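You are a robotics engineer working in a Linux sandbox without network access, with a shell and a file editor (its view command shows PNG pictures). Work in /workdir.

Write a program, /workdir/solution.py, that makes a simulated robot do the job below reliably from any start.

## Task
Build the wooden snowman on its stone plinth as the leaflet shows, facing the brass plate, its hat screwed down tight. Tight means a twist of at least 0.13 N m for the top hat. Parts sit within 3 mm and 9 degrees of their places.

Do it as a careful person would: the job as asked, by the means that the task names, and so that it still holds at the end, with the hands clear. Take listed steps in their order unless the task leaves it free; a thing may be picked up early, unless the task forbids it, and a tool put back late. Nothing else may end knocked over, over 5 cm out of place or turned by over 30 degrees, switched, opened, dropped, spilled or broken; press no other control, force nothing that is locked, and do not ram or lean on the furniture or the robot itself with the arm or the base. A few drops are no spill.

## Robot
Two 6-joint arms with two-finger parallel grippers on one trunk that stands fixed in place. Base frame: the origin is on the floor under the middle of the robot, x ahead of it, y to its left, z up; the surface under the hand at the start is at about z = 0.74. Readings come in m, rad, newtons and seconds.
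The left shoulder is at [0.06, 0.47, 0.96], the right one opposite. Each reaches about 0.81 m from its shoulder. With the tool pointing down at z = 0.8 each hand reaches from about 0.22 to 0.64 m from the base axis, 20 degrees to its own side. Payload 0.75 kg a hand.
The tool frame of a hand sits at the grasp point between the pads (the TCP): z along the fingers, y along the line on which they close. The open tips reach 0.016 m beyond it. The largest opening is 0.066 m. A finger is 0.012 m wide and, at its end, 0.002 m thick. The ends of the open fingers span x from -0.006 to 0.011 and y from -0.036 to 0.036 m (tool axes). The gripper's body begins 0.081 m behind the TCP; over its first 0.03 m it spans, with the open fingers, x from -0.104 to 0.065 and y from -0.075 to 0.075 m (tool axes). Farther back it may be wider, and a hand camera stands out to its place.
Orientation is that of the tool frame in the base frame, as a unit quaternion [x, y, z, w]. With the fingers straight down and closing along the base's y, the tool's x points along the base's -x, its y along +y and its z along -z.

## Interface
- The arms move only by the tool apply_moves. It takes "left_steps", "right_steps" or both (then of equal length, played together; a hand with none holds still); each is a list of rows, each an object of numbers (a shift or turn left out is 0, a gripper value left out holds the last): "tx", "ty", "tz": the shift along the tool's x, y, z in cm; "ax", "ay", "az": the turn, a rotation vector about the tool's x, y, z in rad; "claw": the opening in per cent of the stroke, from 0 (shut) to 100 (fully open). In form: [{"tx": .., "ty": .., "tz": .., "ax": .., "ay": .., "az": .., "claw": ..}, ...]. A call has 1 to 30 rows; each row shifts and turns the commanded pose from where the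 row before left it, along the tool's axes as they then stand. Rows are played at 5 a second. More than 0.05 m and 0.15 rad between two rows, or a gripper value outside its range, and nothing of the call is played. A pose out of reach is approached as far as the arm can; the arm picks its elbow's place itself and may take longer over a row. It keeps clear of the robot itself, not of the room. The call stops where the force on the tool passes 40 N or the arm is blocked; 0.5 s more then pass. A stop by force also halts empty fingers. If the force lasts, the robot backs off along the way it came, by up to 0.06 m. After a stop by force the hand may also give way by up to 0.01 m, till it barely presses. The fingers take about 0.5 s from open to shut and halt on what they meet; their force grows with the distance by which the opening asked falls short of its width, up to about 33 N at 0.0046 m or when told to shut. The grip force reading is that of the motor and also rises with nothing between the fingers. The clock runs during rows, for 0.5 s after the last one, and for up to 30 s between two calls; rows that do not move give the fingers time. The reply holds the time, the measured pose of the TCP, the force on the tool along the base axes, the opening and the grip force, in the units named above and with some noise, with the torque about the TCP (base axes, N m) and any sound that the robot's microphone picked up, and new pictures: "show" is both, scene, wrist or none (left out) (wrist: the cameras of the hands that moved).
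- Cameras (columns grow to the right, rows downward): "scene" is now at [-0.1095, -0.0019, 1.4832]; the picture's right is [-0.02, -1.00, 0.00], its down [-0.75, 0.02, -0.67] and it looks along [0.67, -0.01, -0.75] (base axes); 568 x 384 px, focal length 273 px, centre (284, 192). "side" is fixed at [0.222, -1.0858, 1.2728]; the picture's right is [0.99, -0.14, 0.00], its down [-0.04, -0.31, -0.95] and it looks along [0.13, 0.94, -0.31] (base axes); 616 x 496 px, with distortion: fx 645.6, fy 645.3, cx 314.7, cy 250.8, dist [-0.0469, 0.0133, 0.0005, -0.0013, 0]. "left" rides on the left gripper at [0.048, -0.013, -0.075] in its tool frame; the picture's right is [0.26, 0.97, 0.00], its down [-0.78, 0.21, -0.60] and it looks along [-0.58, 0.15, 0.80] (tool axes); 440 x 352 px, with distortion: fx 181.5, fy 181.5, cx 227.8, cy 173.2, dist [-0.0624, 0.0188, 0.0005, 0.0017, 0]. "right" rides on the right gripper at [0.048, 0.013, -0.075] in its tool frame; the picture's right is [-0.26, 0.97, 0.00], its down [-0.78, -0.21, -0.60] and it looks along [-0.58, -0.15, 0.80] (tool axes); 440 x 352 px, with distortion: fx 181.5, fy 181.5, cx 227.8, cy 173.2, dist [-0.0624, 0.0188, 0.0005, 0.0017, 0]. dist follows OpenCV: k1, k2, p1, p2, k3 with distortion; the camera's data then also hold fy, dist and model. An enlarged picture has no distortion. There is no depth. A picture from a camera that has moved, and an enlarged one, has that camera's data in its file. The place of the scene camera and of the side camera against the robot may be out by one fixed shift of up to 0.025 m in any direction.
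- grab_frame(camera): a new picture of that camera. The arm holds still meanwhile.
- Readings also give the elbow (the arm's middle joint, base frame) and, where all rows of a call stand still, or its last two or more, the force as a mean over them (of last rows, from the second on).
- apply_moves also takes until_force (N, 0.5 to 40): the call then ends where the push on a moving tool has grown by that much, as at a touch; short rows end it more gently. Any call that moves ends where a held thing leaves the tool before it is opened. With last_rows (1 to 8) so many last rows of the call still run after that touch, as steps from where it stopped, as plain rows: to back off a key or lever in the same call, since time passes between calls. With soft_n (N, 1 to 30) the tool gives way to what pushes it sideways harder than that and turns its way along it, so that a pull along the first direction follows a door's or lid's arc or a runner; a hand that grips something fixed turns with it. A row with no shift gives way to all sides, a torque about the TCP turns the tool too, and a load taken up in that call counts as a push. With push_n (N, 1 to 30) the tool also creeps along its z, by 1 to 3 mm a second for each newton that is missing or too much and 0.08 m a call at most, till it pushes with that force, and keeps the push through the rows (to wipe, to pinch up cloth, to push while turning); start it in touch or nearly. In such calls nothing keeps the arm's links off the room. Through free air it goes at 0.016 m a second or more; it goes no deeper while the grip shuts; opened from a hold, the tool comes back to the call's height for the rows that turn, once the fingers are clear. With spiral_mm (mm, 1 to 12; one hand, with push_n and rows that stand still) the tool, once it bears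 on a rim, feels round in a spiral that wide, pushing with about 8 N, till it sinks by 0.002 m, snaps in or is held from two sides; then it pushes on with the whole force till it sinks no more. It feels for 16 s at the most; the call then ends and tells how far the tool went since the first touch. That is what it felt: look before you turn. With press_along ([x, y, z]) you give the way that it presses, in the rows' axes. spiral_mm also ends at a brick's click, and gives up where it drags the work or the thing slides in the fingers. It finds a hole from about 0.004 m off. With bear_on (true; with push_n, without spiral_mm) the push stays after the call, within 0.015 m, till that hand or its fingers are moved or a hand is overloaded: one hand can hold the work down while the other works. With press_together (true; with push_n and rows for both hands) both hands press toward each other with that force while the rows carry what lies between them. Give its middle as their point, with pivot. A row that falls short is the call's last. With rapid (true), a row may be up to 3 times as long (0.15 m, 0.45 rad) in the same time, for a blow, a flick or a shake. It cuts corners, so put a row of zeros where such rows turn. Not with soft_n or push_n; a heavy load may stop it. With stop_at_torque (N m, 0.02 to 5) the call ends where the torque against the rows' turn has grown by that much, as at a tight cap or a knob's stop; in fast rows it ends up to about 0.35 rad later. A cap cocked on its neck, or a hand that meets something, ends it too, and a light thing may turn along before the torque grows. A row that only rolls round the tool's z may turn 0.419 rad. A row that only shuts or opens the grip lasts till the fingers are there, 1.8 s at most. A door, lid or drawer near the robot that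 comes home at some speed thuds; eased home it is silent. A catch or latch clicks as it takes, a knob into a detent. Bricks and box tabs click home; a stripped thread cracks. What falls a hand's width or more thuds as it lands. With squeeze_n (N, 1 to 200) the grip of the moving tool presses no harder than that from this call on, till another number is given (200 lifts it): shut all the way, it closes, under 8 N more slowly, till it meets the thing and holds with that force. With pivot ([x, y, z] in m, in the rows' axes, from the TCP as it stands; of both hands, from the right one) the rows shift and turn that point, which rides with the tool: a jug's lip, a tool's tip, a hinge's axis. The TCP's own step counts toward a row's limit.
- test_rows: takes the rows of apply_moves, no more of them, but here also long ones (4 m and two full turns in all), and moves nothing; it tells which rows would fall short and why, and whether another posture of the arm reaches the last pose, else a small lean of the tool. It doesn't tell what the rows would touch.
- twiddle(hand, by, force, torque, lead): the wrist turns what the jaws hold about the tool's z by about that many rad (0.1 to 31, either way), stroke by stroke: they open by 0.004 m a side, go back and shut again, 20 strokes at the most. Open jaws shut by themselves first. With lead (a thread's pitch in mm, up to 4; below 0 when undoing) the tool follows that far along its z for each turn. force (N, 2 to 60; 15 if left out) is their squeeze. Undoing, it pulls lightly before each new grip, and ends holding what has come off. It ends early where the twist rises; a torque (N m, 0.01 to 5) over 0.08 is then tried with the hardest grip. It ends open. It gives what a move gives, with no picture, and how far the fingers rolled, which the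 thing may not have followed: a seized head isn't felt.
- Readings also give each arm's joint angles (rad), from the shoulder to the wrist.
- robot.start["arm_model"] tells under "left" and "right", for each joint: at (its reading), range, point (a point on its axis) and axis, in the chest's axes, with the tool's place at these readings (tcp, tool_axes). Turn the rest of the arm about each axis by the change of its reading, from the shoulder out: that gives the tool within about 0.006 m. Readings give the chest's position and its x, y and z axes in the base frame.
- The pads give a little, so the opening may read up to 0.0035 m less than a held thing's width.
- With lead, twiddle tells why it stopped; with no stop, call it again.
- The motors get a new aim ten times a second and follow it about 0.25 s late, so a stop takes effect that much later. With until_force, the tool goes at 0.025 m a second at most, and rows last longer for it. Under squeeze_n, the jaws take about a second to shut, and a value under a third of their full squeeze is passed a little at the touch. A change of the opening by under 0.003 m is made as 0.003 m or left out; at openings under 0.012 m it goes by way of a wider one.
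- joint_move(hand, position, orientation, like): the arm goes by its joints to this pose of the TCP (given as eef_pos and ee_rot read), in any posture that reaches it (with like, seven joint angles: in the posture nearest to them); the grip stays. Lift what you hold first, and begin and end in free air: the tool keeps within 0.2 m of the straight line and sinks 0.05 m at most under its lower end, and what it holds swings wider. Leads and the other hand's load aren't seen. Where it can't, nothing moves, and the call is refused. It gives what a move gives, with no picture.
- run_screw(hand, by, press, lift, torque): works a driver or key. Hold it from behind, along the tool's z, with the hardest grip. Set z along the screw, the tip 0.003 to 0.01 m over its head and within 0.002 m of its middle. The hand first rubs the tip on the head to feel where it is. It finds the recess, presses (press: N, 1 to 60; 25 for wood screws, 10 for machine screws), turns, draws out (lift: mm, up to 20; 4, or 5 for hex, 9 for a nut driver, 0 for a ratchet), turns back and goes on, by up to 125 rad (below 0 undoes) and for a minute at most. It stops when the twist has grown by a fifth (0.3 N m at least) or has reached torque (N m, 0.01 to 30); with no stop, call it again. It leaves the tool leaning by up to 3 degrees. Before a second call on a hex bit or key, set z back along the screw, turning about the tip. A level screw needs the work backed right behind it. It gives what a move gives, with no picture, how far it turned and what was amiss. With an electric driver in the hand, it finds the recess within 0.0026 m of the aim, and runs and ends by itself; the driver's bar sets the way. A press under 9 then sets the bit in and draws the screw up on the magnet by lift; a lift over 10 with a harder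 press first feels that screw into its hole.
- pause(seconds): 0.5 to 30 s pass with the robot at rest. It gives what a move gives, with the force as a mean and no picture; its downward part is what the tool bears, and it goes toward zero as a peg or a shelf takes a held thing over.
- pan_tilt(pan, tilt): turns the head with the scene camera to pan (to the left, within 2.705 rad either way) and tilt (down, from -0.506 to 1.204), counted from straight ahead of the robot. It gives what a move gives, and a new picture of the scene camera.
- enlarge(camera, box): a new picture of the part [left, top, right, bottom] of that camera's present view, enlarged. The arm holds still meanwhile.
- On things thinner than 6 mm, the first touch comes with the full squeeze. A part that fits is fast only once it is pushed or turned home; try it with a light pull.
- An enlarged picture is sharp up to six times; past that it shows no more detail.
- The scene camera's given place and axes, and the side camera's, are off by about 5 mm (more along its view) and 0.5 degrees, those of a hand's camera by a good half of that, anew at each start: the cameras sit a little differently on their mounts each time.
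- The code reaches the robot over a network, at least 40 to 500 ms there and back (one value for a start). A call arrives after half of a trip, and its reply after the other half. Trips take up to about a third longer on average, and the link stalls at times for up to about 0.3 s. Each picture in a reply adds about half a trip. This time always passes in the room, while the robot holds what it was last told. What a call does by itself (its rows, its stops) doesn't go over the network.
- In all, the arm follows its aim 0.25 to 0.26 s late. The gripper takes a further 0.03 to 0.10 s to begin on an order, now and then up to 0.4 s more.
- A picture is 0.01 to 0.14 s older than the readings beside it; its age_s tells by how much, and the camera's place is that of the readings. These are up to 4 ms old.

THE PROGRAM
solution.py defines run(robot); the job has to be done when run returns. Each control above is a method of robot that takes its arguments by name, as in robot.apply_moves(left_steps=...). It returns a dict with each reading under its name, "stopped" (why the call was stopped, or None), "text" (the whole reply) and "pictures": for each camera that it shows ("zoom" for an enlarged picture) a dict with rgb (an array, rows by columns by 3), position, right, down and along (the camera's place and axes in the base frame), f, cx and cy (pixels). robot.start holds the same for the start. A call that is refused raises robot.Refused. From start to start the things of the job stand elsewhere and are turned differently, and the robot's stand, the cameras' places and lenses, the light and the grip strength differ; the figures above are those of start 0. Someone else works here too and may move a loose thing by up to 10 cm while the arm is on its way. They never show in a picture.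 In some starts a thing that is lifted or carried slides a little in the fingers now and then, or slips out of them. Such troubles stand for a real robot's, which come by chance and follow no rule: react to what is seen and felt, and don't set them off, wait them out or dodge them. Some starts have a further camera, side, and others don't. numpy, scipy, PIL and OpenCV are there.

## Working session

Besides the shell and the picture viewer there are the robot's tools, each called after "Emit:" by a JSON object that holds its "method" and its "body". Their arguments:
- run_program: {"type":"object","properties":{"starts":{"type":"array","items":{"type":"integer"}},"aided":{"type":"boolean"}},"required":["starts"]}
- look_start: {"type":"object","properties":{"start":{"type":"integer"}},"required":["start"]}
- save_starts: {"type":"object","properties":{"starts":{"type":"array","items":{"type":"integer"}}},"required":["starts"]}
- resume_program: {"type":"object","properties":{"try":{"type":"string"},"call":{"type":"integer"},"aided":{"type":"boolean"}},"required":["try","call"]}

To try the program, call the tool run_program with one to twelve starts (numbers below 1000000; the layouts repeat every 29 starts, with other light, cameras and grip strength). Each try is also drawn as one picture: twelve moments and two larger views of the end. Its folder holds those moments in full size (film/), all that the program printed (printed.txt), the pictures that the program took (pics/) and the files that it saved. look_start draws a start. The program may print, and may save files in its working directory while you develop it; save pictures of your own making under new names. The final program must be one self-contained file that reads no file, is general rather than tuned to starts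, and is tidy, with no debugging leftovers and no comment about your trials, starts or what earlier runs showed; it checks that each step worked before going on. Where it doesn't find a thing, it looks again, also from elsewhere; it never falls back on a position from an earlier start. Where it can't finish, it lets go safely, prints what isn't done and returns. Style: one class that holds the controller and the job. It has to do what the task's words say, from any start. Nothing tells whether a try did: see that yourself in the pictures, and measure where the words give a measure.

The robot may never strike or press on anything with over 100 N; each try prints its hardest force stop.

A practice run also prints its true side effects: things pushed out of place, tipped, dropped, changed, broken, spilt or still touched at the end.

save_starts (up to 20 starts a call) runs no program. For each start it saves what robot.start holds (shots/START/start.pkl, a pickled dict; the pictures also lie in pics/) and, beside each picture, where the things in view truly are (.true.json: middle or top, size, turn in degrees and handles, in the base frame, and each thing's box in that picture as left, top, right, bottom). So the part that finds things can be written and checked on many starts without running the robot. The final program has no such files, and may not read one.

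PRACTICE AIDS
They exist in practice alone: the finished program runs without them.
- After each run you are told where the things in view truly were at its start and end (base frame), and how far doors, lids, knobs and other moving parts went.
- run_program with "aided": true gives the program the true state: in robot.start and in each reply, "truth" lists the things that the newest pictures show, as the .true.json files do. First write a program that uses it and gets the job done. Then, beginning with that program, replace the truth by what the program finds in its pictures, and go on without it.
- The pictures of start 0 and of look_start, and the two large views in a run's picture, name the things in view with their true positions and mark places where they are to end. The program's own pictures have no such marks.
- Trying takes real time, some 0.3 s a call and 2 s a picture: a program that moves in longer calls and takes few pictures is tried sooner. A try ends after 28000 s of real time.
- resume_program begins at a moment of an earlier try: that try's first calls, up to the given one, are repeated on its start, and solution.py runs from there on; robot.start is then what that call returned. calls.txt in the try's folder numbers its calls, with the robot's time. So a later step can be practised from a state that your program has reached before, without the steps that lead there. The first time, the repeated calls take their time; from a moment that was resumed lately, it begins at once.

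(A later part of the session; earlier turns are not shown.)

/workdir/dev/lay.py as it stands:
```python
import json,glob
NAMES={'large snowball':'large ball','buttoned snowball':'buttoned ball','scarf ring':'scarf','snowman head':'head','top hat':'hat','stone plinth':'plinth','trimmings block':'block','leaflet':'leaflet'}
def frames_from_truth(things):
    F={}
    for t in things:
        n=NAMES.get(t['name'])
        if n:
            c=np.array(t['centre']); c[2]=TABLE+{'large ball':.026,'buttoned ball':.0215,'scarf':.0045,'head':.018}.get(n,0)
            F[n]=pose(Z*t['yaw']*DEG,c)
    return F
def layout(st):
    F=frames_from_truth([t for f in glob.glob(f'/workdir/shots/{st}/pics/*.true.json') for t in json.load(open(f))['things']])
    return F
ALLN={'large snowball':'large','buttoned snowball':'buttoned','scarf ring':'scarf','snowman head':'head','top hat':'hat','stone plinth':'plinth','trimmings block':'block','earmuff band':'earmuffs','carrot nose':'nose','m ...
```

```bash
cd /workdir && d=$(ls -d runs/047* | tail -1); grep -e TRIAL -e CENTRE -e "^steer" -e Error -e Traceback $d/log.txt | cut -c1-190
```

```text
TRIAL right arm before [ 0.45 -3.25  1.15  0.79 -0.05  0.86] 0.0 ball 180.0 l 3.0 [0.328, -0.093, 0.866] r 2.0 [0.405, -0.094, 0.866]
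steer -1.0 [ 0.07  0.08  0.18  0.01 -0.01  0.26] [0. 0.] 0.3
steer 0.0 [ 0.03  0.15 -0.05 -0.18  0.95  0.92] [0. 0.] 179.8
steer 0.0 [0.38 0.22 0.05 0.07 0.53 1.27] [0. 0.] 179.7
CENTRE 0.3413664346350503
TRIAL right arm after  [-2.64 -3.12  0.89  0.71  0.25  1.15] -1.9 ball 177.0 l 1.0 [0.328, -0.092, 0.866] r 3.0 [0.405, -0.096, 0.866]
TRIAL left arm before [ 1.69  3.08 -0.36 -0.76 -0.33  0.86] -1.9 ball 177.0 l 1.0 [0.328, -0.092, 0.866] r 3.0 [0.405, -0.096, 0.866]
steer -1.0 [ 0.5   2.15  0.21  0.05 -0.15  0.14] [0. 0.] -1.0
steer 0.0 [ 0.12 -0.83 -0.15  0.   -0.16  0.15] [0. 0.] 179.6
steer 0.0 [-0.55 -0.26  0.31  0.28 -0.84  0.4 ] [0. 0.] 179.3
CENTRE -0.9604240391301659
TRIAL left arm after  [-0.92  2.97  1.75 -0.83 -0.37  1.14] -0.8 ball 178.0 l 15.0 [0.328, -0.093, 0.866] r 6.0 [0.405, -0.095, 0.866]
TRIAL right arm before [-2.19 -3.08  3.23  0.73  0.03  1.13] -1.0 ball 178.0 l 15.0 [0.328, -0.093, 0.866] r 6.0 [0.405, -0.095, 0.866]
steer -1.0 [-0.23 -0.84 -0.06  0.06 -0.16  0.21] [0. 0.] -1.3
steer 0.0 [-0.23  0.09 -0.1   0.31  0.7   0.24] [0. 0.] 179.5
steer 0.0 [-0.84  0.06 -0.1   0.25  1.23  0.21] [0. 0.] 179.9
CENTRE -1.3017378109887752
TRIAL right arm after  [ 0.08 -3.26 -3.66  0.72  0.28  1.14] -1.4 ball 179.0 l 23.0 [0.327, -0.094, 0.866] r -22.0 [0.405, -0.094, 0.866]
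TRIAL left arm before [-1.05  3.48  9.76 -0.78 -0.42  1.03] -0.8 ball 179.0 l 23.0 [0.327, -0.094, 0.866] r -22.0 [0.405, -0.094, 0.866]
steer -1.0 [ 0.09  1.39  0.35  0.05 -0.01  0.27] [0. 0.] -0.7
steer 0.0 [-0.21  0.12  0.02  0.29 -0.39  0.85] [0. 0.] 179.3
steer 0.0 [ 0.11 -0.36 -0.19  0.83 -0.18  0.14] [0. 0.] 179.5
CENTRE -0.7229296127726824
TRIAL left arm after  [-1.8   3.08 -1.38 -0.75 -0.23  0.89] -0.0 ball 179.0 l -1.0 [0.328, -0.094, 0.866] r -25.0 [0.405, -0.094, 0.866]
TRIAL right arm before [  0.82  -3.36 -10.98   0.68   0.16   1.03] -0.4 ball 179.0 l -1.0 [0.328, -0.094, 0.866] r -25.0 [0.405, -0.094, 0.866]
steer -1.0 [ 0.45 -0.72 -0.38  0.09 -0.12  0.53] [0. 0.] -0.3
steer 0.0 [-0.17 -0.02 -0.09 -0.33  0.61  0.28] [0. 0.] 179.4
steer 0.0 [-0.34  0.11  0.07 -0.24  0.26  0.31] [0. 0.] 179.4
CENTRE -0.348626351500063
TRIAL right arm after  [ 0.9  -3.21 -2.46  0.68  0.35  0.94] -0.8 ball 178.0 l 0.0 [0.328, -0.094, 0.866] r -6.0 [0.405, -0.094, 0.866]
TRIAL left arm before [-1.32  3.13 -1.31 -0.69 -0.25  0.88] -0.8 ball 178.0 l 0.0 [0.328, -0.094, 0.866] r -6.0 [0.405, -0.094, 0.866]
steer -1.0 [-0.47  2.36 -0.14  0.09 -0.12  0.37] [0. 0.] -0.6
steer 0.0 [ 0.15  0.22 -0.32  0.53 -0.26  0.36] [0. 0.] 179.4
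steer 0.0 [-0.01 -0.06 -0.19  0.64 -0.33  0.38] [0. 0.] 179.3
CENTRE -0.5614472330921061
TRIAL left arm after  [-1.97  3.06 -0.72 -0.75 -0.07  0.92] 0.1 ball 179.0 l 0.0 [0.328, -0.094, 0.866] r -5.0 [0.405, -0.094, 0.866]
TRIAL right arm before [ 1.44 -3.11 -2.08  0.68  0.27  1.  ] -0.0 ball 179.0 l 0.0 [0.328, -0.094, 0.866] r -5.0 [0.405, -0.094, 0.866]
steer -1.0 [ 0.07  0.44  0.2   0.01 -0.01  0.17] [0. 0.] 0.8
steer 0.0 [-0.41  0.22 -0.04 -0.17  0.12  0.38] [0. 0.] 179.6
steer 0.0 [-0.01  0.12  0.17 -0.08  0.33  0.27] [0. 0.] 179.6
CENTRE 0.8315068556773213
TRIAL right arm after  [-3.51 -3.04  0.69  0.76  0.08  0.99] -1.3 ball 178.0 l -1.0 [0.328, -0.094, 0.866] r -3.0 [0.405, -0.096, 0.866]
TRIAL left arm before [-0.87  3.19 -1.24 -0.66 -0.37  0.97] -1.2 ball 178.0 l -1.0 [0.328, -0.094, 0.866] r -3.0 [0.405, -0.096, 0.866]
steer -1.0 [ 1.35  1.47 -0.48  0.09  0.11  0.05] [0. 0.] -1.0
steer 0.0 [ 0.02  0.05 -0.31  0.37 -0.27  0.02] [0. 0.] 179.3
steer 0.0 [-0.07 -0.12 -0.01  0.33 -0.47  0.44] [0. 0.] 179.2
CENTRE -1.0270196149014283
TRIAL left arm after  [-1.51  3.11  0.91 -0.75 -0.33  1.07] -0.7 ball 178.0 l 7.0 [0.328, -0.094, 0.866] r -4.0 [0.405, -0.096, 0.866]
```

```bash
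cd /workdir; ls; wc -l src/*.py; cat mk.sh; cat rep.sh
```

```text
b0.pkl
crop.py
dev
fr.pkl
ident.npy
lg.sh
load.py
m.png
m2.png
mk.sh
mont.py
o1.txt
o2.txt
p1.py
p10.py
p11.py
p12.py
p13.py
p14.py
p15.py
p16.py
p17.py
p18.py
p19.py
p2.py
p20.py
p21.py
p22.py
p3.py
p4.py
p5.py
p6.py
p7.py
p8.py
p9.py
pics
rep.sh
res.sh
runs
shots
side0.pkl
solution.py
src
src_bak1
src_bak2
src_p11
src_p14
src_p17
src_p19
start0
t1.py
t10.py
t11.py
t12.py
t13.py
t14.py
t15.py
t16.py
t17.py
t18.py
t19.py
t2.py
t20.py
t21.py
t22.py
t23.py
t24.py
t25.py
t26.py
t27.py
t27b.py
t28.py
t29.py
t3.py
t30.py
t31.py
t32.py
t33.py
t34.py
t35.py
t36.py
t37.py
t38.py
t39.py
t4.py
t40.py
t41.py
t42.py
t43.py
t44.py
t45.py
t46.py
t47.py
t48.py
t49.py
t5.py
t6.py
t7.py
t8.py
t9.py
tw.sh
    76 src/a_geom.py
   176 src/b_shapes.py
   168 src/c_parts.py
   328 src/d_fit.py
    75 src/e_arm.py
    71 src/f_plan.py
   189 src/g_builder.py
   142 src/h_see.py
   115 src/h_tsurvey.py
   203 src/i_plan.py
   266 src/j_hands.py
   188 src/k_job.py
  1997 total
#!/bin/bash
cd /workdir; if [ -z "$1" ]; then cat src/*.py | grep -v '#D$' > solution.py; else cat src/*.py dev/hooks.py dev/$1.py > solution.py; fi; python3 -c "import ast;ast.parse(open('/workdir/solution.py').read())"
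#!/bin/bash
for d in /workdir/runs/$1_start*; do echo "## $(basename $d)"; grep -e ===== -e afresh -e END -e DROPPED -e Error -e Giving -e "Not done" -e REPLY -e "   rise" $d/log.txt | grep -v -e "joints allow" -e "REPLY 2 joint_move" -e "times; it has" | sed -e 's/===== //' -e 's/Starting afresh: /!! /' -e 's/ | left_eef.*//' | awk '/ c [0-9]+ t/{if(!($1$2 in s)){printf "%s ",$1"@"$(NF-2)}; s[$1$2]=1; next}{print "\n   " substr($0,1,150)}' | grep -v '^$'; echo "   pokes missed: $(grep -c MEND $d/log.txt)"; done
```

```bash
cd /workdir; cat src/j_hands.py
```

```text
    # ------------------------------------------------------------ taking and fitting parts

    def approach(self, arm, thing, grip):
        """Brings the open fingers before a part, and then nearly around it."""
        self.use(arm)
        self.claw(arm, opening(grip.width))
        self.travel(arm, self.solve(arm, world(thing) @ grip.tool @ shift(-Z * STANDOFF)))
        self.look(arm, thing)
        off = twist(arm.hand.frame, world(thing) @ grip.tool @ shift(-Z * STANDOFF))
        print('approach', off / np.repeat([DEG, MM], 3))  #D
        if np.linalg.norm(off[:3]) > 20 * DEG or np.linalg.norm(off[3:]) > 20 * MM:
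            raise Trouble(f'the {thing.name} lies otherwise than it did')
        self.glide(arm, world(thing) @ grip.tool @ shift(-Z * 18 * MM))
        self.look(arm, thing)

    def shut_on(self, arm, thing, grip, squeeze):
        """Steers the open fingers to their place on a part and shuts them."""
        for _ in range(4):
            off = twist(arm.hand.frame, world(thing) @ grip.tool)
            if np.abs(off[3:]).max() < 1 * MM and np.abs(off[:3]).max() < 1.5 * DEG:
                break
            self.glide(arm, world(thing) @ grip.tool)
            self.look(arm, thing)
        off = twist(arm.hand.frame, world(thing) @ grip.tool)
        print('take off', _, off[:3] / DEG, off[3:] / MM)  #D
        if np.abs(off[3:]).max() > 4 * MM:
            raise Trouble(f'the fingers do not get around the {thing.name}')
        self.claw(arm, 0, squeeze)
        print('width', arm.width, grip.width)  #D
        if abs(arm.width - grip.width + 1 * MM) > 4 * MM:
            raise Trouble(f'the {thing.name} is not in the fingers')

    def grasp(self, arm, thing, grip):
        """Takes hold of a part where it is. One that sits in another is held lightly."""
        self.approach(arm, thing, grip)
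        self.shut_on(arm, thing, grip, LIGHT if thing.bed else FIRM)
        arm.place = Record(base=thing.parent, seat=thing.frame, entry=thing.bed)
        thing.girth = arm.width
        self.hold(arm, thing)
        if not arm.place.entry:
            thing.anchor = shift(-Y * carry(thing.frame, grip.tool[:3, 3])[1]) @ thing.frame

    def lift(self, arm):
        """Lifts the held part, or draws it out of its hole in short steps and sees that the holder stays behind."""
        thing, source = arm.held, arm.place
        first = self.seat(source)
        before = thing.frame  #D
        if source.entry:
            height, stride, lag = twist(first, world(thing))[5], (4 if source.entry < .04 else 30) * MM, 0.0
            for _ in range(12):
                if height > source.entry - 5 * MM:
                    break
                aim = min(height + stride, source.entry - 3 * MM) + lag
                self.play(arm, self.line(arm, first @ shift(Z * aim) @ inverse(thing.frame), 4 * MM))
                source.base.spread = source.base.spread + source.base.sway / 16
                off = self.watch(arm, source, twist(first, world(thing))[5] < source.entry - 1.5 * MM)
                height, lag = off[5], np.clip((aim - off[5]) * .7, 0, 4 * MM)
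                print('draw', aim, off / np.repeat([DEG, MM], 3), twist(first, self.seat(source)) / np.repeat([DEG, MM], 3))  #D
            else:
                raise Trouble(f'the {thing.name} sticks in the {source.base.name}')
            self.claw(arm, 0)
            self.glide(arm, first @ shift(Z * (source.entry + 2 * HOVER)) @ inverse(thing.frame), 6 * MM)
        else:
            self.glide(arm, shift(Z * 2 * HOVER) @ arm.hand.frame, 6 * MM)
        arm.place = None
        self.look(arm, thing, focus=carry(world(thing), thing.skin))
        print('in hand', twist(before, thing.frame) / np.repeat([DEG, MM], 3), arm.width)  #D

    def steer(self, arm, place, height, aside=np.zeros(3), guided=False):
        """Moves the held part to a height over its seat, and gives how far from there it is then seen."""
        base, free = place.base, height > place.entry
        tool = self.seat(place, height) @ shift(aside) @ inverse(arm.held.frame)
        (self.follow if free else self.play)(arm, self.line(arm, tool, (12 if free else 5) * MM))
        if not free and base and base.name in PARTS:
            base.spread = base.spread + doubt(1.5 * Z, .1)
        off = self.watch(arm, place, guided) - np.r_[0, 0, 0, aside]
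        print('steer', round(height / MM, 1), off / np.repeat([DEG, MM], 3), aside[:2] / MM, round(heading(base.frame) / DEG, 1) if base else '')  #D
        return off

    def line_up(self, arm, place, height, aside, tolerance, tries):
        """Brings the held part nearer and nearer to a point just over a height, till it is within the tolerance."""
        for count, hover in enumerate((4, 3, 2.5, 2, 2, 2)):
            off = self.steer(arm, place, height + hover * MM, aside)
            if count + 1 >= tries and np.hypot(*off[3:5]) < tolerance and np.abs(off[:3]).max() < 2 * DEG:
                break
        return off

    def poke(self, arm, place, aside):
        """Lines the held part up just over its hole or post and pushes gently. Tells whether it went in."""
        snug = PARTS[arm.held.name].snug
        mouth = place.entry - STUD * (place.final and not snug)
        if mouth < place.entry:
            self.line_up(arm, place, place.entry, aside, 1.3 * MM, 1)
        off = self.line_up(arm, place, mouth, aside, (.6 if snug else 1) * MM, 1 + snug)
        lead = 2.8 * MM
        for _ in range(7):
            before, off = off, self.steer(arm, place, off[5] - lead, aside)
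            if off[5] < max(mouth - 4.3 * MM, 4.5 * MM if place.final else 2.5 * MM):
                return True
            if off[5] > before[5] - 1 * MM:
                if off[5] > mouth - 1.2 * MM or lead > 6 * MM:
                    break
                lead += 2.5 * MM
        return False

    def hover(self, arm, place):
        """Looks at the held part from well over its hole or post. Tells whether it has moved in the fingers."""
        self.watch(arm, place, False)
        return arm.held.kind == 'broom' and self.find_tip(arm)

    def enter(self, arm, place):
        """Brings the held part to its hole or post and pokes, a little elsewhere each time, till it goes in.
        A peg that is stopped stands on the rim, which tells its tip's distance from the camera."""
        thing, item, mends = arm.held, PARTS[arm.held.name], []
        for height in (place.entry + STANDOFF, place.entry + 12 * MM):
            tool = self.seat(place, height) @ inverse(thing.frame)
            if height < place.entry + STANDOFF or self.roomy(arm, tool, 15 * MM):
                self.travel(arm, self.solve(arm, tool))
                self.look(arm, thing)
        arm.place = place
        if not place.entry:
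            return
        if thing.kind == 'broom':
            self.hover(arm, place)
        for poke in POKES[:12 if item.peg else 6 if item.snug else 3]:
            ray = unit(carry(inverse(self.seat(place, place.entry)), world(arm.camera)[:3, 3]))
            mend = np.clip(np.median(mends or [0]), *np.multiply((-2.5, 2.5), (len(mends) if thing.kind == 'broom' else 1) * MM))
            if self.poke(arm, place, np.dot(poke - (mend, 0), [unit(ray * (1, 1, 0)), unit(np.cross(Z, ray))])):
                return
            stopped = inverse(self.seat(place)) @ arm.hand.frame
            rise = place.entry + 12 * MM - (stopped @ thing.frame)[2, 3]
            self.play(arm, self.line(arm, self.seat(place, rise) @ stopped))
            if self.hover(arm, place):
                mends = []
            elif item.peg and ray[2] > .4:
                mends.append((place.entry - .4 * MM - (stopped @ thing.frame)[2, 3]) * np.hypot(*ray[:2]) / ray[2])
            print('MEND', np.divide(mends, MM))  #D
        thing.askew = thing.kind in STANDS
        raise Trouble(f'the {thing.name} does not go in')

    def push_home(self, arm, place):
        """Pushes the held part down to its seat, harder while it doesn't move."""
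        thing, snug = arm.held, PARTS[arm.held.name].snug
        if snug and place.entry:
            self.claw(arm, 0, LIGHT)
        height, push = twist(self.seat(place), world(thing))[5], 1 * MM
        for _ in range(12):
            aim = max(height - (6 if snug else 40) * MM, place.drop)
            before, height = height, self.steer(arm, place, aim - push, guided=place.entry > 0)[5]
            if height < place.drop + .5 * MM + push / 2 or push > 6 * MM:
                break
            push += 2 * MM * (height > (before + aim) / 2 or aim == place.drop)
        if place.base and place.base.name in PARTS:
            self.centre(arm, place)

    def centre(self, arm, place):
        """Brings a held peg to its true place, which turns its ball toward the middle of its play on the post.
        A mitten would roll across its loose hole, so it is left against one side, and rolled a little toward it."""
        ball, middle, mitten = place.base, shift(Z * place.entry / 2), arm.held.kind == 'arm'
        off, up = twist(PARTS[ball.name].seat, ball.frame)[2], unit(place.seat[2, :3] * (1, 1, 0))
        bias = mitten * (np.sign(off) * (ROLL * Z - PLAY * up) + PLAY * np.cross(up, Z))
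        for share in (.5, 1) if mitten or abs(off) > 1.5 * DEG else ():
            seat = ball.frame @ pose(-Z * off * share) @ place.seat @ middle @ pose(bias * share) @ inverse(middle)
            self.steer(arm, Record(base=ball.parent, seat=seat, entry=place.entry), 0)
        turn = off if mitten else off - np.clip(off, -PLAY, PLAY)
        print('CENTRE', off / DEG)  #D
        ball.frame, ball.spread = ball.frame @ pose(-Z * turn), ball.spread + doubt(Z)

    def release(self, arm, place):
        """Lets the held part go at a place, backs off and looks how it sits there."""
        thing = arm.held
        self.claw(arm, opening(arm.width))
        arm.held = arm.place = None
        tilt = twist(self.seat(place), world(thing))[:3]
        self.lodge(thing, place, (0, 0, 1, 0, 0, PARTS[thing.name].snug))
        if PARTS[thing.name].peg:
            self.settle(thing, place, tilt)
        self.glide(arm, arm.hand.frame @ shift(-Z * STANDOFF))
        self.look(arm, thing, focus=np.vstack([carry(world(thing), thing.skin), self.seat(place)[:3, 3] + .03 * spokes(4)]))
        thing.sway = SEATED if place.entry else ON_TABLE
        print('left', twist(place.seat, thing.frame) / np.repeat([DEG, MM], 3))  #D

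    def set_down(self, arm):
        """Puts the held part on a free spot of the table, upright if it can stand, where it is then sought anew."""
        thing, finger = arm.held, FINGER_SKIN + Y * arm.width / 2
        tools = (SPINS[:, None] @ [pose(Y * tilt * DEG) for tilt in range(120, 241, 5)]).reshape(-1, 4, 4)
        lowest = [(tools[:, 2, :3] @ points.T).min(1) - clearance * MM
                  for points, clearance in ((carry(thing.frame, thing.skin), 1), (finger, 3), (PALM_SKIN, 14))]
        tools[:, 2, 3] = TABLE - np.min(lowest, axis=0)
        slant = np.abs(np.arcsin((tools @ thing.frame)[:, 2, 2]) - np.pi / 2 * (thing.kind in STANDS))
        costs = slant / (3 * DEG) + (lowest[0] + tools[:, 2, 3] - TABLE) / MM
        spots, room = self.open_table(thing)
        tools = np.array([shift(spot * (1, 1, 0)) for spot in spots]).reshape(-1, 1, 4, 4) @ tools[costs < costs.min() + 4]
        costs = strain(arm, tools) + costs[costs < costs.min() + 4] - room[:, None] / (20 * MM)
        for tool in tools.reshape(-1, 4, 4)[np.argsort(costs, axis=None)[:900:3]]:
            above, back = shift(Z * 25 * MM) @ tool, tool @ shift(-Z * STANDOFF)
            if crowding([tool, above, back], opening(arm.width), self.solids(but=thing)) < 1 and strain(arm, above) < np.inf:
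                self.use(arm)
                self.travel(arm, self.solve(arm, above))
                self.look(arm)
                self.play(arm, self.line(arm, tool, 6 * MM))
                self.claw(arm, opening(arm.width))
                self.lose(thing)
                return self.glide(arm, back)
        raise Trouble(f'no room to put the {thing.name} down')

    def adjust(self, thing):
        """Grips a part that has entered its place, and turns and pushes it home."""
        holds, solids, goal = PARTS[thing.name].grips, self.solids(but=thing), self.goal(thing)
        place = Record(base=goal.base, seat=goal.seat @ SPINS[self.misfit(thing)[1]], entry=goal.entry, drop=0.0)
        costs = [grip_costs(arm, holds, world(thing), Z * 0, solids)[0] + [hold.costs for hold in holds]
                 + grip_costs(arm, holds, self.seat(place), Z * 0, solids)[0] for arm in self.arms]
        if np.min(costs) == np.inf:
            raise Trouble(f'no grip to set the {thing.name} right')
        which, row, spin = cheapest(costs)
        arm = self.arms[which]
        self.grasp(arm, thing, Record(tool=holds[row].tools[spin], width=holds[row].width))
        self.push_home(arm, place)
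        self.release(arm, place)

    # ------------------------------------------------------------ screwing the hat down

    def turn_hat(self, arm, hat, start, first, last):
        """Turns the hand along the hat's thread between two clockwise angles from a pose. Gives the twist that it then feels."""
        angles, hold = np.linspace(first, last, 2 + int(abs(last - first) / .125))[1:], inverse(world(hat)) @ start
        turns = np.array([pose(-Z * angle, -Z * PITCH * angle / (2 * np.pi)) for angle in angles])
        self.play(arm, self.solve(arm, world(hat) @ turns @ hold))
        return -arm.torque

    def screw(self, hat):
        """Turns the hat down stroke by stroke with a grip that slips at the end of the thread, and then
        a little further with the hardest grip. It is tight when the twist has risen enough over the idle one."""
        arm, grip, sweep = self.choose_stroke(hat)
        marks = np.linspace(0, sweep - HEAVE, 1 + int(np.ceil((sweep - HEAVE) / 1.1)))
        hat.sway, twists = ON_THREAD, [.04]
        self.approach(arm, hat, grip)
        while self.screwed < 2 * THREAD:
            self.shut_on(arm, hat, grip, CLUTCH)
            start, tight = arm.hand.frame, False
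            for first, last in zip(marks, marks[1:]):
                twists.append(self.turn_hat(arm, hat, start, first, last))
                self.screwed += last - first
                idle = np.clip(np.median(twists), 0, .08)
                print('   twist', twists[-1], idle, self.screwed)  #D
                overdue = self.screwed > 1.2 * THREAD and last == marks[-1]
                if overdue or self.screwed > .7 * THREAD and twists[-1] > idle + .09:
                    self.claw(arm, 0)
                    rise = max(twists[-1], self.turn_hat(arm, hat, start, last, last + HEAVE)) - idle
                    print('   rise', rise)  #D
                    last, tight = last + HEAVE, rise > TIGHT
                    break
            self.claw(arm, opening(grip.width))
            height = 0 if tight else max(self.misfit(hat)[0][5] - PITCH * last / (2 * np.pi), 0)
            hat.frame = hat.frame @ shift(Z * (height - self.misfit(hat)[0][5]))
            if tight:
                self.tight = True
                self.glide(arm, arm.hand.frame @ shift(-Z * STANDOFF))
            else:
                self.turn_hat(arm, hat, start, last, 0)
            hat.spread, hat.parent.spread = hat.spread + ON_THREAD / 4, hat.parent.spread + ON_TABLE / 16
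            self.look(arm, hat)
            print('hat', self.misfit(hat)[0] / np.repeat([DEG, MM], 3))  #D
            if tight:
                return
        raise Trouble('the hat does not come tight')
```

```bash
cd /workdir; cat src/k_job.py
```

```text
    # ------------------------------------------------------------ the job

    def use(self, arm):
        for other in self.arms:
            if other is not arm:
                self.park(other)

    def prepare(self):
        """Finds the things, and how far each arm's readings are off."""
        if self.head is None:
            self.survey()
            for arm in self.arms:
                self.calibrate_camera(arm)
        for name in ('plinth', 'block'):
            if self.things[name].lost:
                self.seek_by_hand(self.things[name])
        middle = (world(self.things['plinth'])[:3, 3] + world(self.things['block'])[:3, 3]) / 2
        for arm in self.arms:
            toward = unit((shoulder(arm.side) - middle) * (1, 1, 0))
            for aside, turn in ((.05, 0), (.1, -50)):
                self.vantage(middle + Y * arm.side * aside, unit(Z + .45 * rot(Z * turn * arm.side * DEG) @ toward), .36, [arm])
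                self.look(arm)
        offset = np.mean([arm.error[6:] for arm in self.arms], axis=0) * (1, 1, 0)
        print('offset', offset, [arm.error for arm in self.arms])  #D
        for item in [self.head] + [thing for thing in self.known() if thing.parent is None]:
            item.frame = shift(-offset) @ item.frame
        self.bare -= offset
        for arm in self.arms:
            arm.error[6:] -= offset
            arm.hand.frame = self.true_tool(arm, arm.joints)
        return True

    def seated(self, thing):
        """Whether a part is at its place; the hat may still be up on its thread."""
        off = self.misfit(thing)[0]
        if thing.kind == 'hat' and not self.tight:
            off[5] = max(off[5] - PARTS['hat'].drops[0], 0)
        print('MISFIT', thing.name, off / np.repeat([DEG, MM], 3))  #D
        turn = (5 if thing.kind == 'arm' else 7) * DEG
        return np.linalg.norm(off[:2]) < 7 * DEG and abs(off[2]) < turn and np.linalg.norm(off[3:]) < 2.2 * MM

    def free(self, arm):
        """Takes a hand back from where its work has failed; with its part, unless that has slipped home or out."""
        thing, place = arm.held, arm.place
        if thing and place and twist(self.seat(place), world(thing))[5] < place.entry - 6 * MM and self.slipped(arm):
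            self.release(arm, place)
        elif thing and arm.width < 1.5 * MM:
            print('DROPPED', thing.name)  #D
            self.lose(thing)
        elif thing and place:
            arm.place = None
            self.play(arm, self.line(arm, self.seat(place, place.entry + 2 * HOVER) @ inverse(thing.frame), 4 * MM))
        if not arm.held and self.room(arm, arm.joints, self.solids()) < 15 * MM:
            self.claw(arm, opening(arm.width))
            self.glide(arm, arm.hand.frame @ shift(-Z * STANDOFF))

    def recover(self):
        """Frees the hands after a step has failed, and sees anew where everything is.
        A part that was missed is allowed more sway, and at last given up for lost."""
        for arm in self.arms:
            self.free(arm)
            if arm.held and (arm.held.askew or arm.held.misses > 3):
                self.set_down(arm)
        for thing in self.known():
            if thing.misses > 3:
                self.lose(thing)
            elif thing.misses and thing.parent:
                thing.sway = thing.sway * 2.5
        self.survey()

    def slipped(self, arm):
        return arm.width < max(arm.held.girth - 4 * MM, 1.5 * MM)

    def advance(self, thing):
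        """Takes the next step toward having a part at its place. Tells whether it is there."""
        holder = next((arm for arm in self.arms if arm.held is thing), None)
        lost = [other for other in self.things.values() if other.lost and other.kind != 'leaflet']
        if any(other.amiss for other in self.known() if other.parent is None):
            self.survey()
        elif thing.amiss and not holder:
            self.inspect(thing)
        elif lost:
            self.seek_by_hand(lost[0])
        elif holder:
            place = self.choose_place(holder)
            self.enter(holder, place)
            self.push_home(holder, place)
            thing.sake = None
            self.release(holder, place)
        elif thing.stirred:
            self.make_way(thing)
        elif not self.entered(thing):
            self.inspect(thing)
            if not thing.lost:
                arm, grip = self.choose_grip(thing)
                self.grasp(arm, thing, grip)
                self.lift(arm)
        elif not self.seated(thing):
            self.adjust(thing)
        elif thing.kind == 'hat' and not self.tight:
            self.screw(thing)
        else:
            return True
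        return False

    def persist(self, step, *arguments):
        """Repeats a step till it tells that its work is done, and starts afresh when it fails."""
        failures = []
        for _ in range(30):
            try:
                if self.shaken:
                    self.recover()
                self.shaken = False
                if step(*arguments):
                    return
            except (Trouble, ValueError, self.robot.Refused) as trouble:
                print(f'Starting afresh: {trouble}.')
                print(traceback.format_exc() if not isinstance(trouble, Trouble) else '')  #D
                self.shaken, failures = True, failures + [trouble]
                if len(failures) > 7:
                    break
        raise Trouble(failures[-1] if failures else 'the work does not get on')

    def make_way(self, thing):
        """Moves what would keep a loose part from being taken in its turn."""
        thing.stirred = False
        mover = thing.name in PARTS and thing.parent is None and not thing.sake and self.choose_mover(thing)
        if mover:
            self.persist(lambda: not mover.sake or self.advance(mover))

    def mount(self, name):
        self.persist(self.advance, self.things[name])

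    def confirm(self):
        """Looks whether the mittens have rolled in their loose holes, and sets them right. Tells whether both were."""
        self.rounds += 1
        mittens = [self.things[name] for name in ('left arm', 'right arm')]
        for thing in mittens:
            thing.spread = thing.spread + doubt(8 * Z)
            self.inspect(thing)
        rolled = [thing for thing in mittens if not self.seated(thing)]
        for thing in rolled:
            self.mount(thing.name)
        return not rolled or self.rounds > 8

    def build(self):
        self.persist(self.prepare)
        *snowman, tree, broom = PARTS
        for name in snowman:
            for thing in self.known():
                self.make_way(thing)
            self.mount(name)
            if name == 'right arm':
                self.persist(self.confirm)
            self.dump(name)  #D
        for name in sorted((tree, broom), key=lambda name: -self.direct_cost(self.things[name])):
            self.mount(name)
            self.dump(name)  #D
        self.persist(self.confirm)
        for name in PARTS:
            self.mount(name)

    def withdraw(self):
        """Lays down whatever the hands still hold, and parks them. Tells that this is done."""
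        for arm in self.arms:
            self.free(arm)
            if arm.held:
                self.set_down(arm)
        for arm in self.arms:
            self.park(arm)
        return True

    def work(self):
        """Does the job as far as it can, takes the hands clear, and says what is left."""
        for stage in (self.build, lambda: self.persist(self.withdraw)):
            try:
                self.shaken = False
                stage()
            except Trouble as trouble:
                print(f'Giving up: {trouble}.')
        known = [thing.name for thing in self.known()]
        left = [f'the {name} is not at its place' for name in PARTS if name not in known or not self.seated(self.things[name])]
        left += [] if self.tight else ['the hat is not screwed tight']
        print('Not done: ' + '; '.join(left) + '.' if left else 'The snowman is built and its hat is tight.')


def run(robot):
    Builder(robot).work()
```

```bash
cd /workdir; ./mk.sh; python3 -m pyflakes solution.py 2>&1 | head -30; cp solution.py final_p22.py; cp -r src src_p22; ./mk.sh full; cat dev/hooks.py dev/full.py
```

```text
python3.13: No module named pyflakes
import glob, pickle, time, sys, traceback, os
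np.set_printoptions(precision=2, suppress=True, linewidth=200)
exec(open('/workdir/dev/lay.py').read())
def overlay(sights, scale=2):
    pic=sights[0].pic
    im=cv2.resize(np.clip(pic.colours[...,::-1],0,255).astype(np.uint8),None,fx=scale,fy=scale,interpolation=cv2.INTER_CUBIC)
    for s in sights:
        l=outline(s)
        if not len(l.points): continue
        off,w=nearest_edges(s.pic,l,3)
        for p,o,ww in zip(l.places,off,w):
            col=(0,255,0) if (ww>.3 and abs(o)<.6) else (0,255,255) if (ww>.3 and abs(o)<1.2) else (255,0,255)
            cv2.circle(im,tuple(int(x) for x in np.rint(((p+.5)*scale-.5)*16)),14,col,-1,cv2.LINE_AA,4)
    return im
LOG=open('log.txt','w')
import faulthandler; faulthandler.dump_traceback_later(LIMIT if 'LIMIT' in globals() else 2400,exit=True,file=LOG)
def print(*a,**k):
    if a and a[0]=='      refind' and max([x[0] for x in a[3:]]+[-99])<a[2]: return
    if a and a[0]=='      refind': a=a[:3]+max(a[3:],key=lambda x:x[0])
    import builtins; builtins.print(*a,file=LOG,flush=True)
SEEN=set()
class Counter:
    def __init__(s,robot): s.r=robot; s.n=0; s.start=robot.start; s.Refused=robot.Refused; s.last=robot.start
    def __getattr__(s,k):
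        f=getattr(s.r,k)
        def g(**kw):
            r=f(**kw); s.n+=1; s.last=r
            odd=[l for l in r['text'].split('\n') if not l.startswith(('time','left_','right_','chest','head pan')) and l.strip()]
            key=''.join(c for c in ' '.join(odd) if c.isalpha())[:60]
            if r.get('stopped') or 'sound' in r['text'] or key not in SEEN: print('  REPLY',s.n,k,' | '.join(odd)[:400]); SEEN.add(key)
            return r
        return g
class Dev(Builder):
    shown=0
    def show(s,sights):
        if not sights: return
        if s.keep is not None: s.keep.append(dict(n=s.shown+1,col=sights[0].pic.colours.astype(np.float16),f=sights[0].pic.focal,c=sights[0].pic.centre,cam=world(sights[0].camera),things={getattr(x,'name','fingers'):(world(x),x.shape if not hasattr(x,'name') else x.kind,x.margin) for x in sights[0].screens+[sights[0].body]}))
        s.shown+=1; os.makedirs('ov',exist_ok=True)
        cv2.imwrite(f'ov/{s.shown:03d}.jpg',overlay(sights),[cv2.IMWRITE_JPEG_QUALITY,85])
        print(f'  [{s.shown} c{s.robot.n}]',' '.join(f"{getattr(x.body,'name','fing').replace(' ','')[:6]}:{x.count}/{x.support:.2f}" for x in sights if getattr(x,'count',0)>8), getattr(s,'innovation',np.zeros(6))/np.repeat([DEG,MM],3))
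    def follow(s,arm,path):
        Builder.follow(s,arm,path); print('   joints off',np.rint((arm.joints-path[-1])*1e3).astype(int),'rows',len(path),'lags',np.rint(arm.lags[1:]*1e3).astype(int).tolist())
    keep=None
    def snap(s,arm,focus=None):
        pic=Builder.snap(s,arm,focus); os.makedirs('st',exist_ok=True)
        class P(pickle.Pickler):
            def persistent_id(p,o):
                return 'x' if isinstance(o,Record) and (hasattr(o,'edges') or hasattr(o,'colours')) or isinstance(o,np.ndarray) and o.size>400 else None
        with open(f'st/{s.robot.n}.pkl','wb') as f: P(f).dump(dict(things=s.things,arms=s.arms,arm=arm.name,head=s.head))
        return pic
    def side(s,point,zoom=6):
        if 'side' not in s.robot.start['pictures'] and not os.environ.get('SIDE'): pass
        try: p=s.snap('side')
        except Exception as e: return
        os.makedirs('ov',exist_ok=True); s.shown+=1; q=s.snap('side',pixels(p,carry(inverse(p.told),point)),zoom); cv2.imwrite(f'ov/{s.shown:03d}.jpg',np.uint8(q.colours[...,::-1])); print('side',s.shown)
    def prepare(s):
        Builder.prepare(s); s.dump('prep'); return True
    def mount(s,name):
        print('=====',name,'c',s.robot.n,'t',round(s.robot.last['time']) if 'time' in s.robot.last else 0); Builder.mount(s,name)
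    def recover(s):
        s.dump('trouble'); Builder.recover(s)
    def dump(s,tag):
        for a in s.arms: a.view=None; a.lens=Record(size=a.lens.size,focal=a.lens.focal,centre=a.lens.centre)
        pickle.dump({k:v for k,v in vars(s).items() if k not in('robot','keep') and not callable(v)},open(f'state_{tag.replace(" ","_")}_c{s.robot.n}.pkl','wb'))

def revive(robot,path):
    b=Dev.__new__(Dev); b.robot=Counter(robot); vars(b).update(pickle.load(open(path,'rb'))); b.robot.n=int(path.split('_c')[-1][:-4])
    for n,t in b.things.items():
        t.kind=PARTS[n].kind if n in PARTS else n; t.shape=SHAPES[t.kind]; t.misses=0; t.trim=0.; t.dropped=getattr(t,'dropped',t.lost); t.stirred=False; t.askew=False; t.grips=n in PARTS and PARTS[n].grips; t.skin=skin(t.shape,6*MM)
    for a in b.arms:
        a.fingers.margin=1.5*MM; a.reach=getattr(a,'reach',.595)
        if not hasattr(a,'lags'): a.lags=np.zeros((3,6))
    b.rounds=getattr(b,'rounds',0); b.screwed=getattr(b,'screwed',0.)
    b.note(robot.start) if 'left_joint angles' in robot.start else None
    return b
def run(robot):
    b=Dev(Counter(robot)); t0=time.time()
    try: b.work()
    except Exception: print(traceback.format_exc())
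    print('END',time.time()-t0,b.robot.n,[n for n in PARTS if not b.seated(b.things[n])],b.tight)
```

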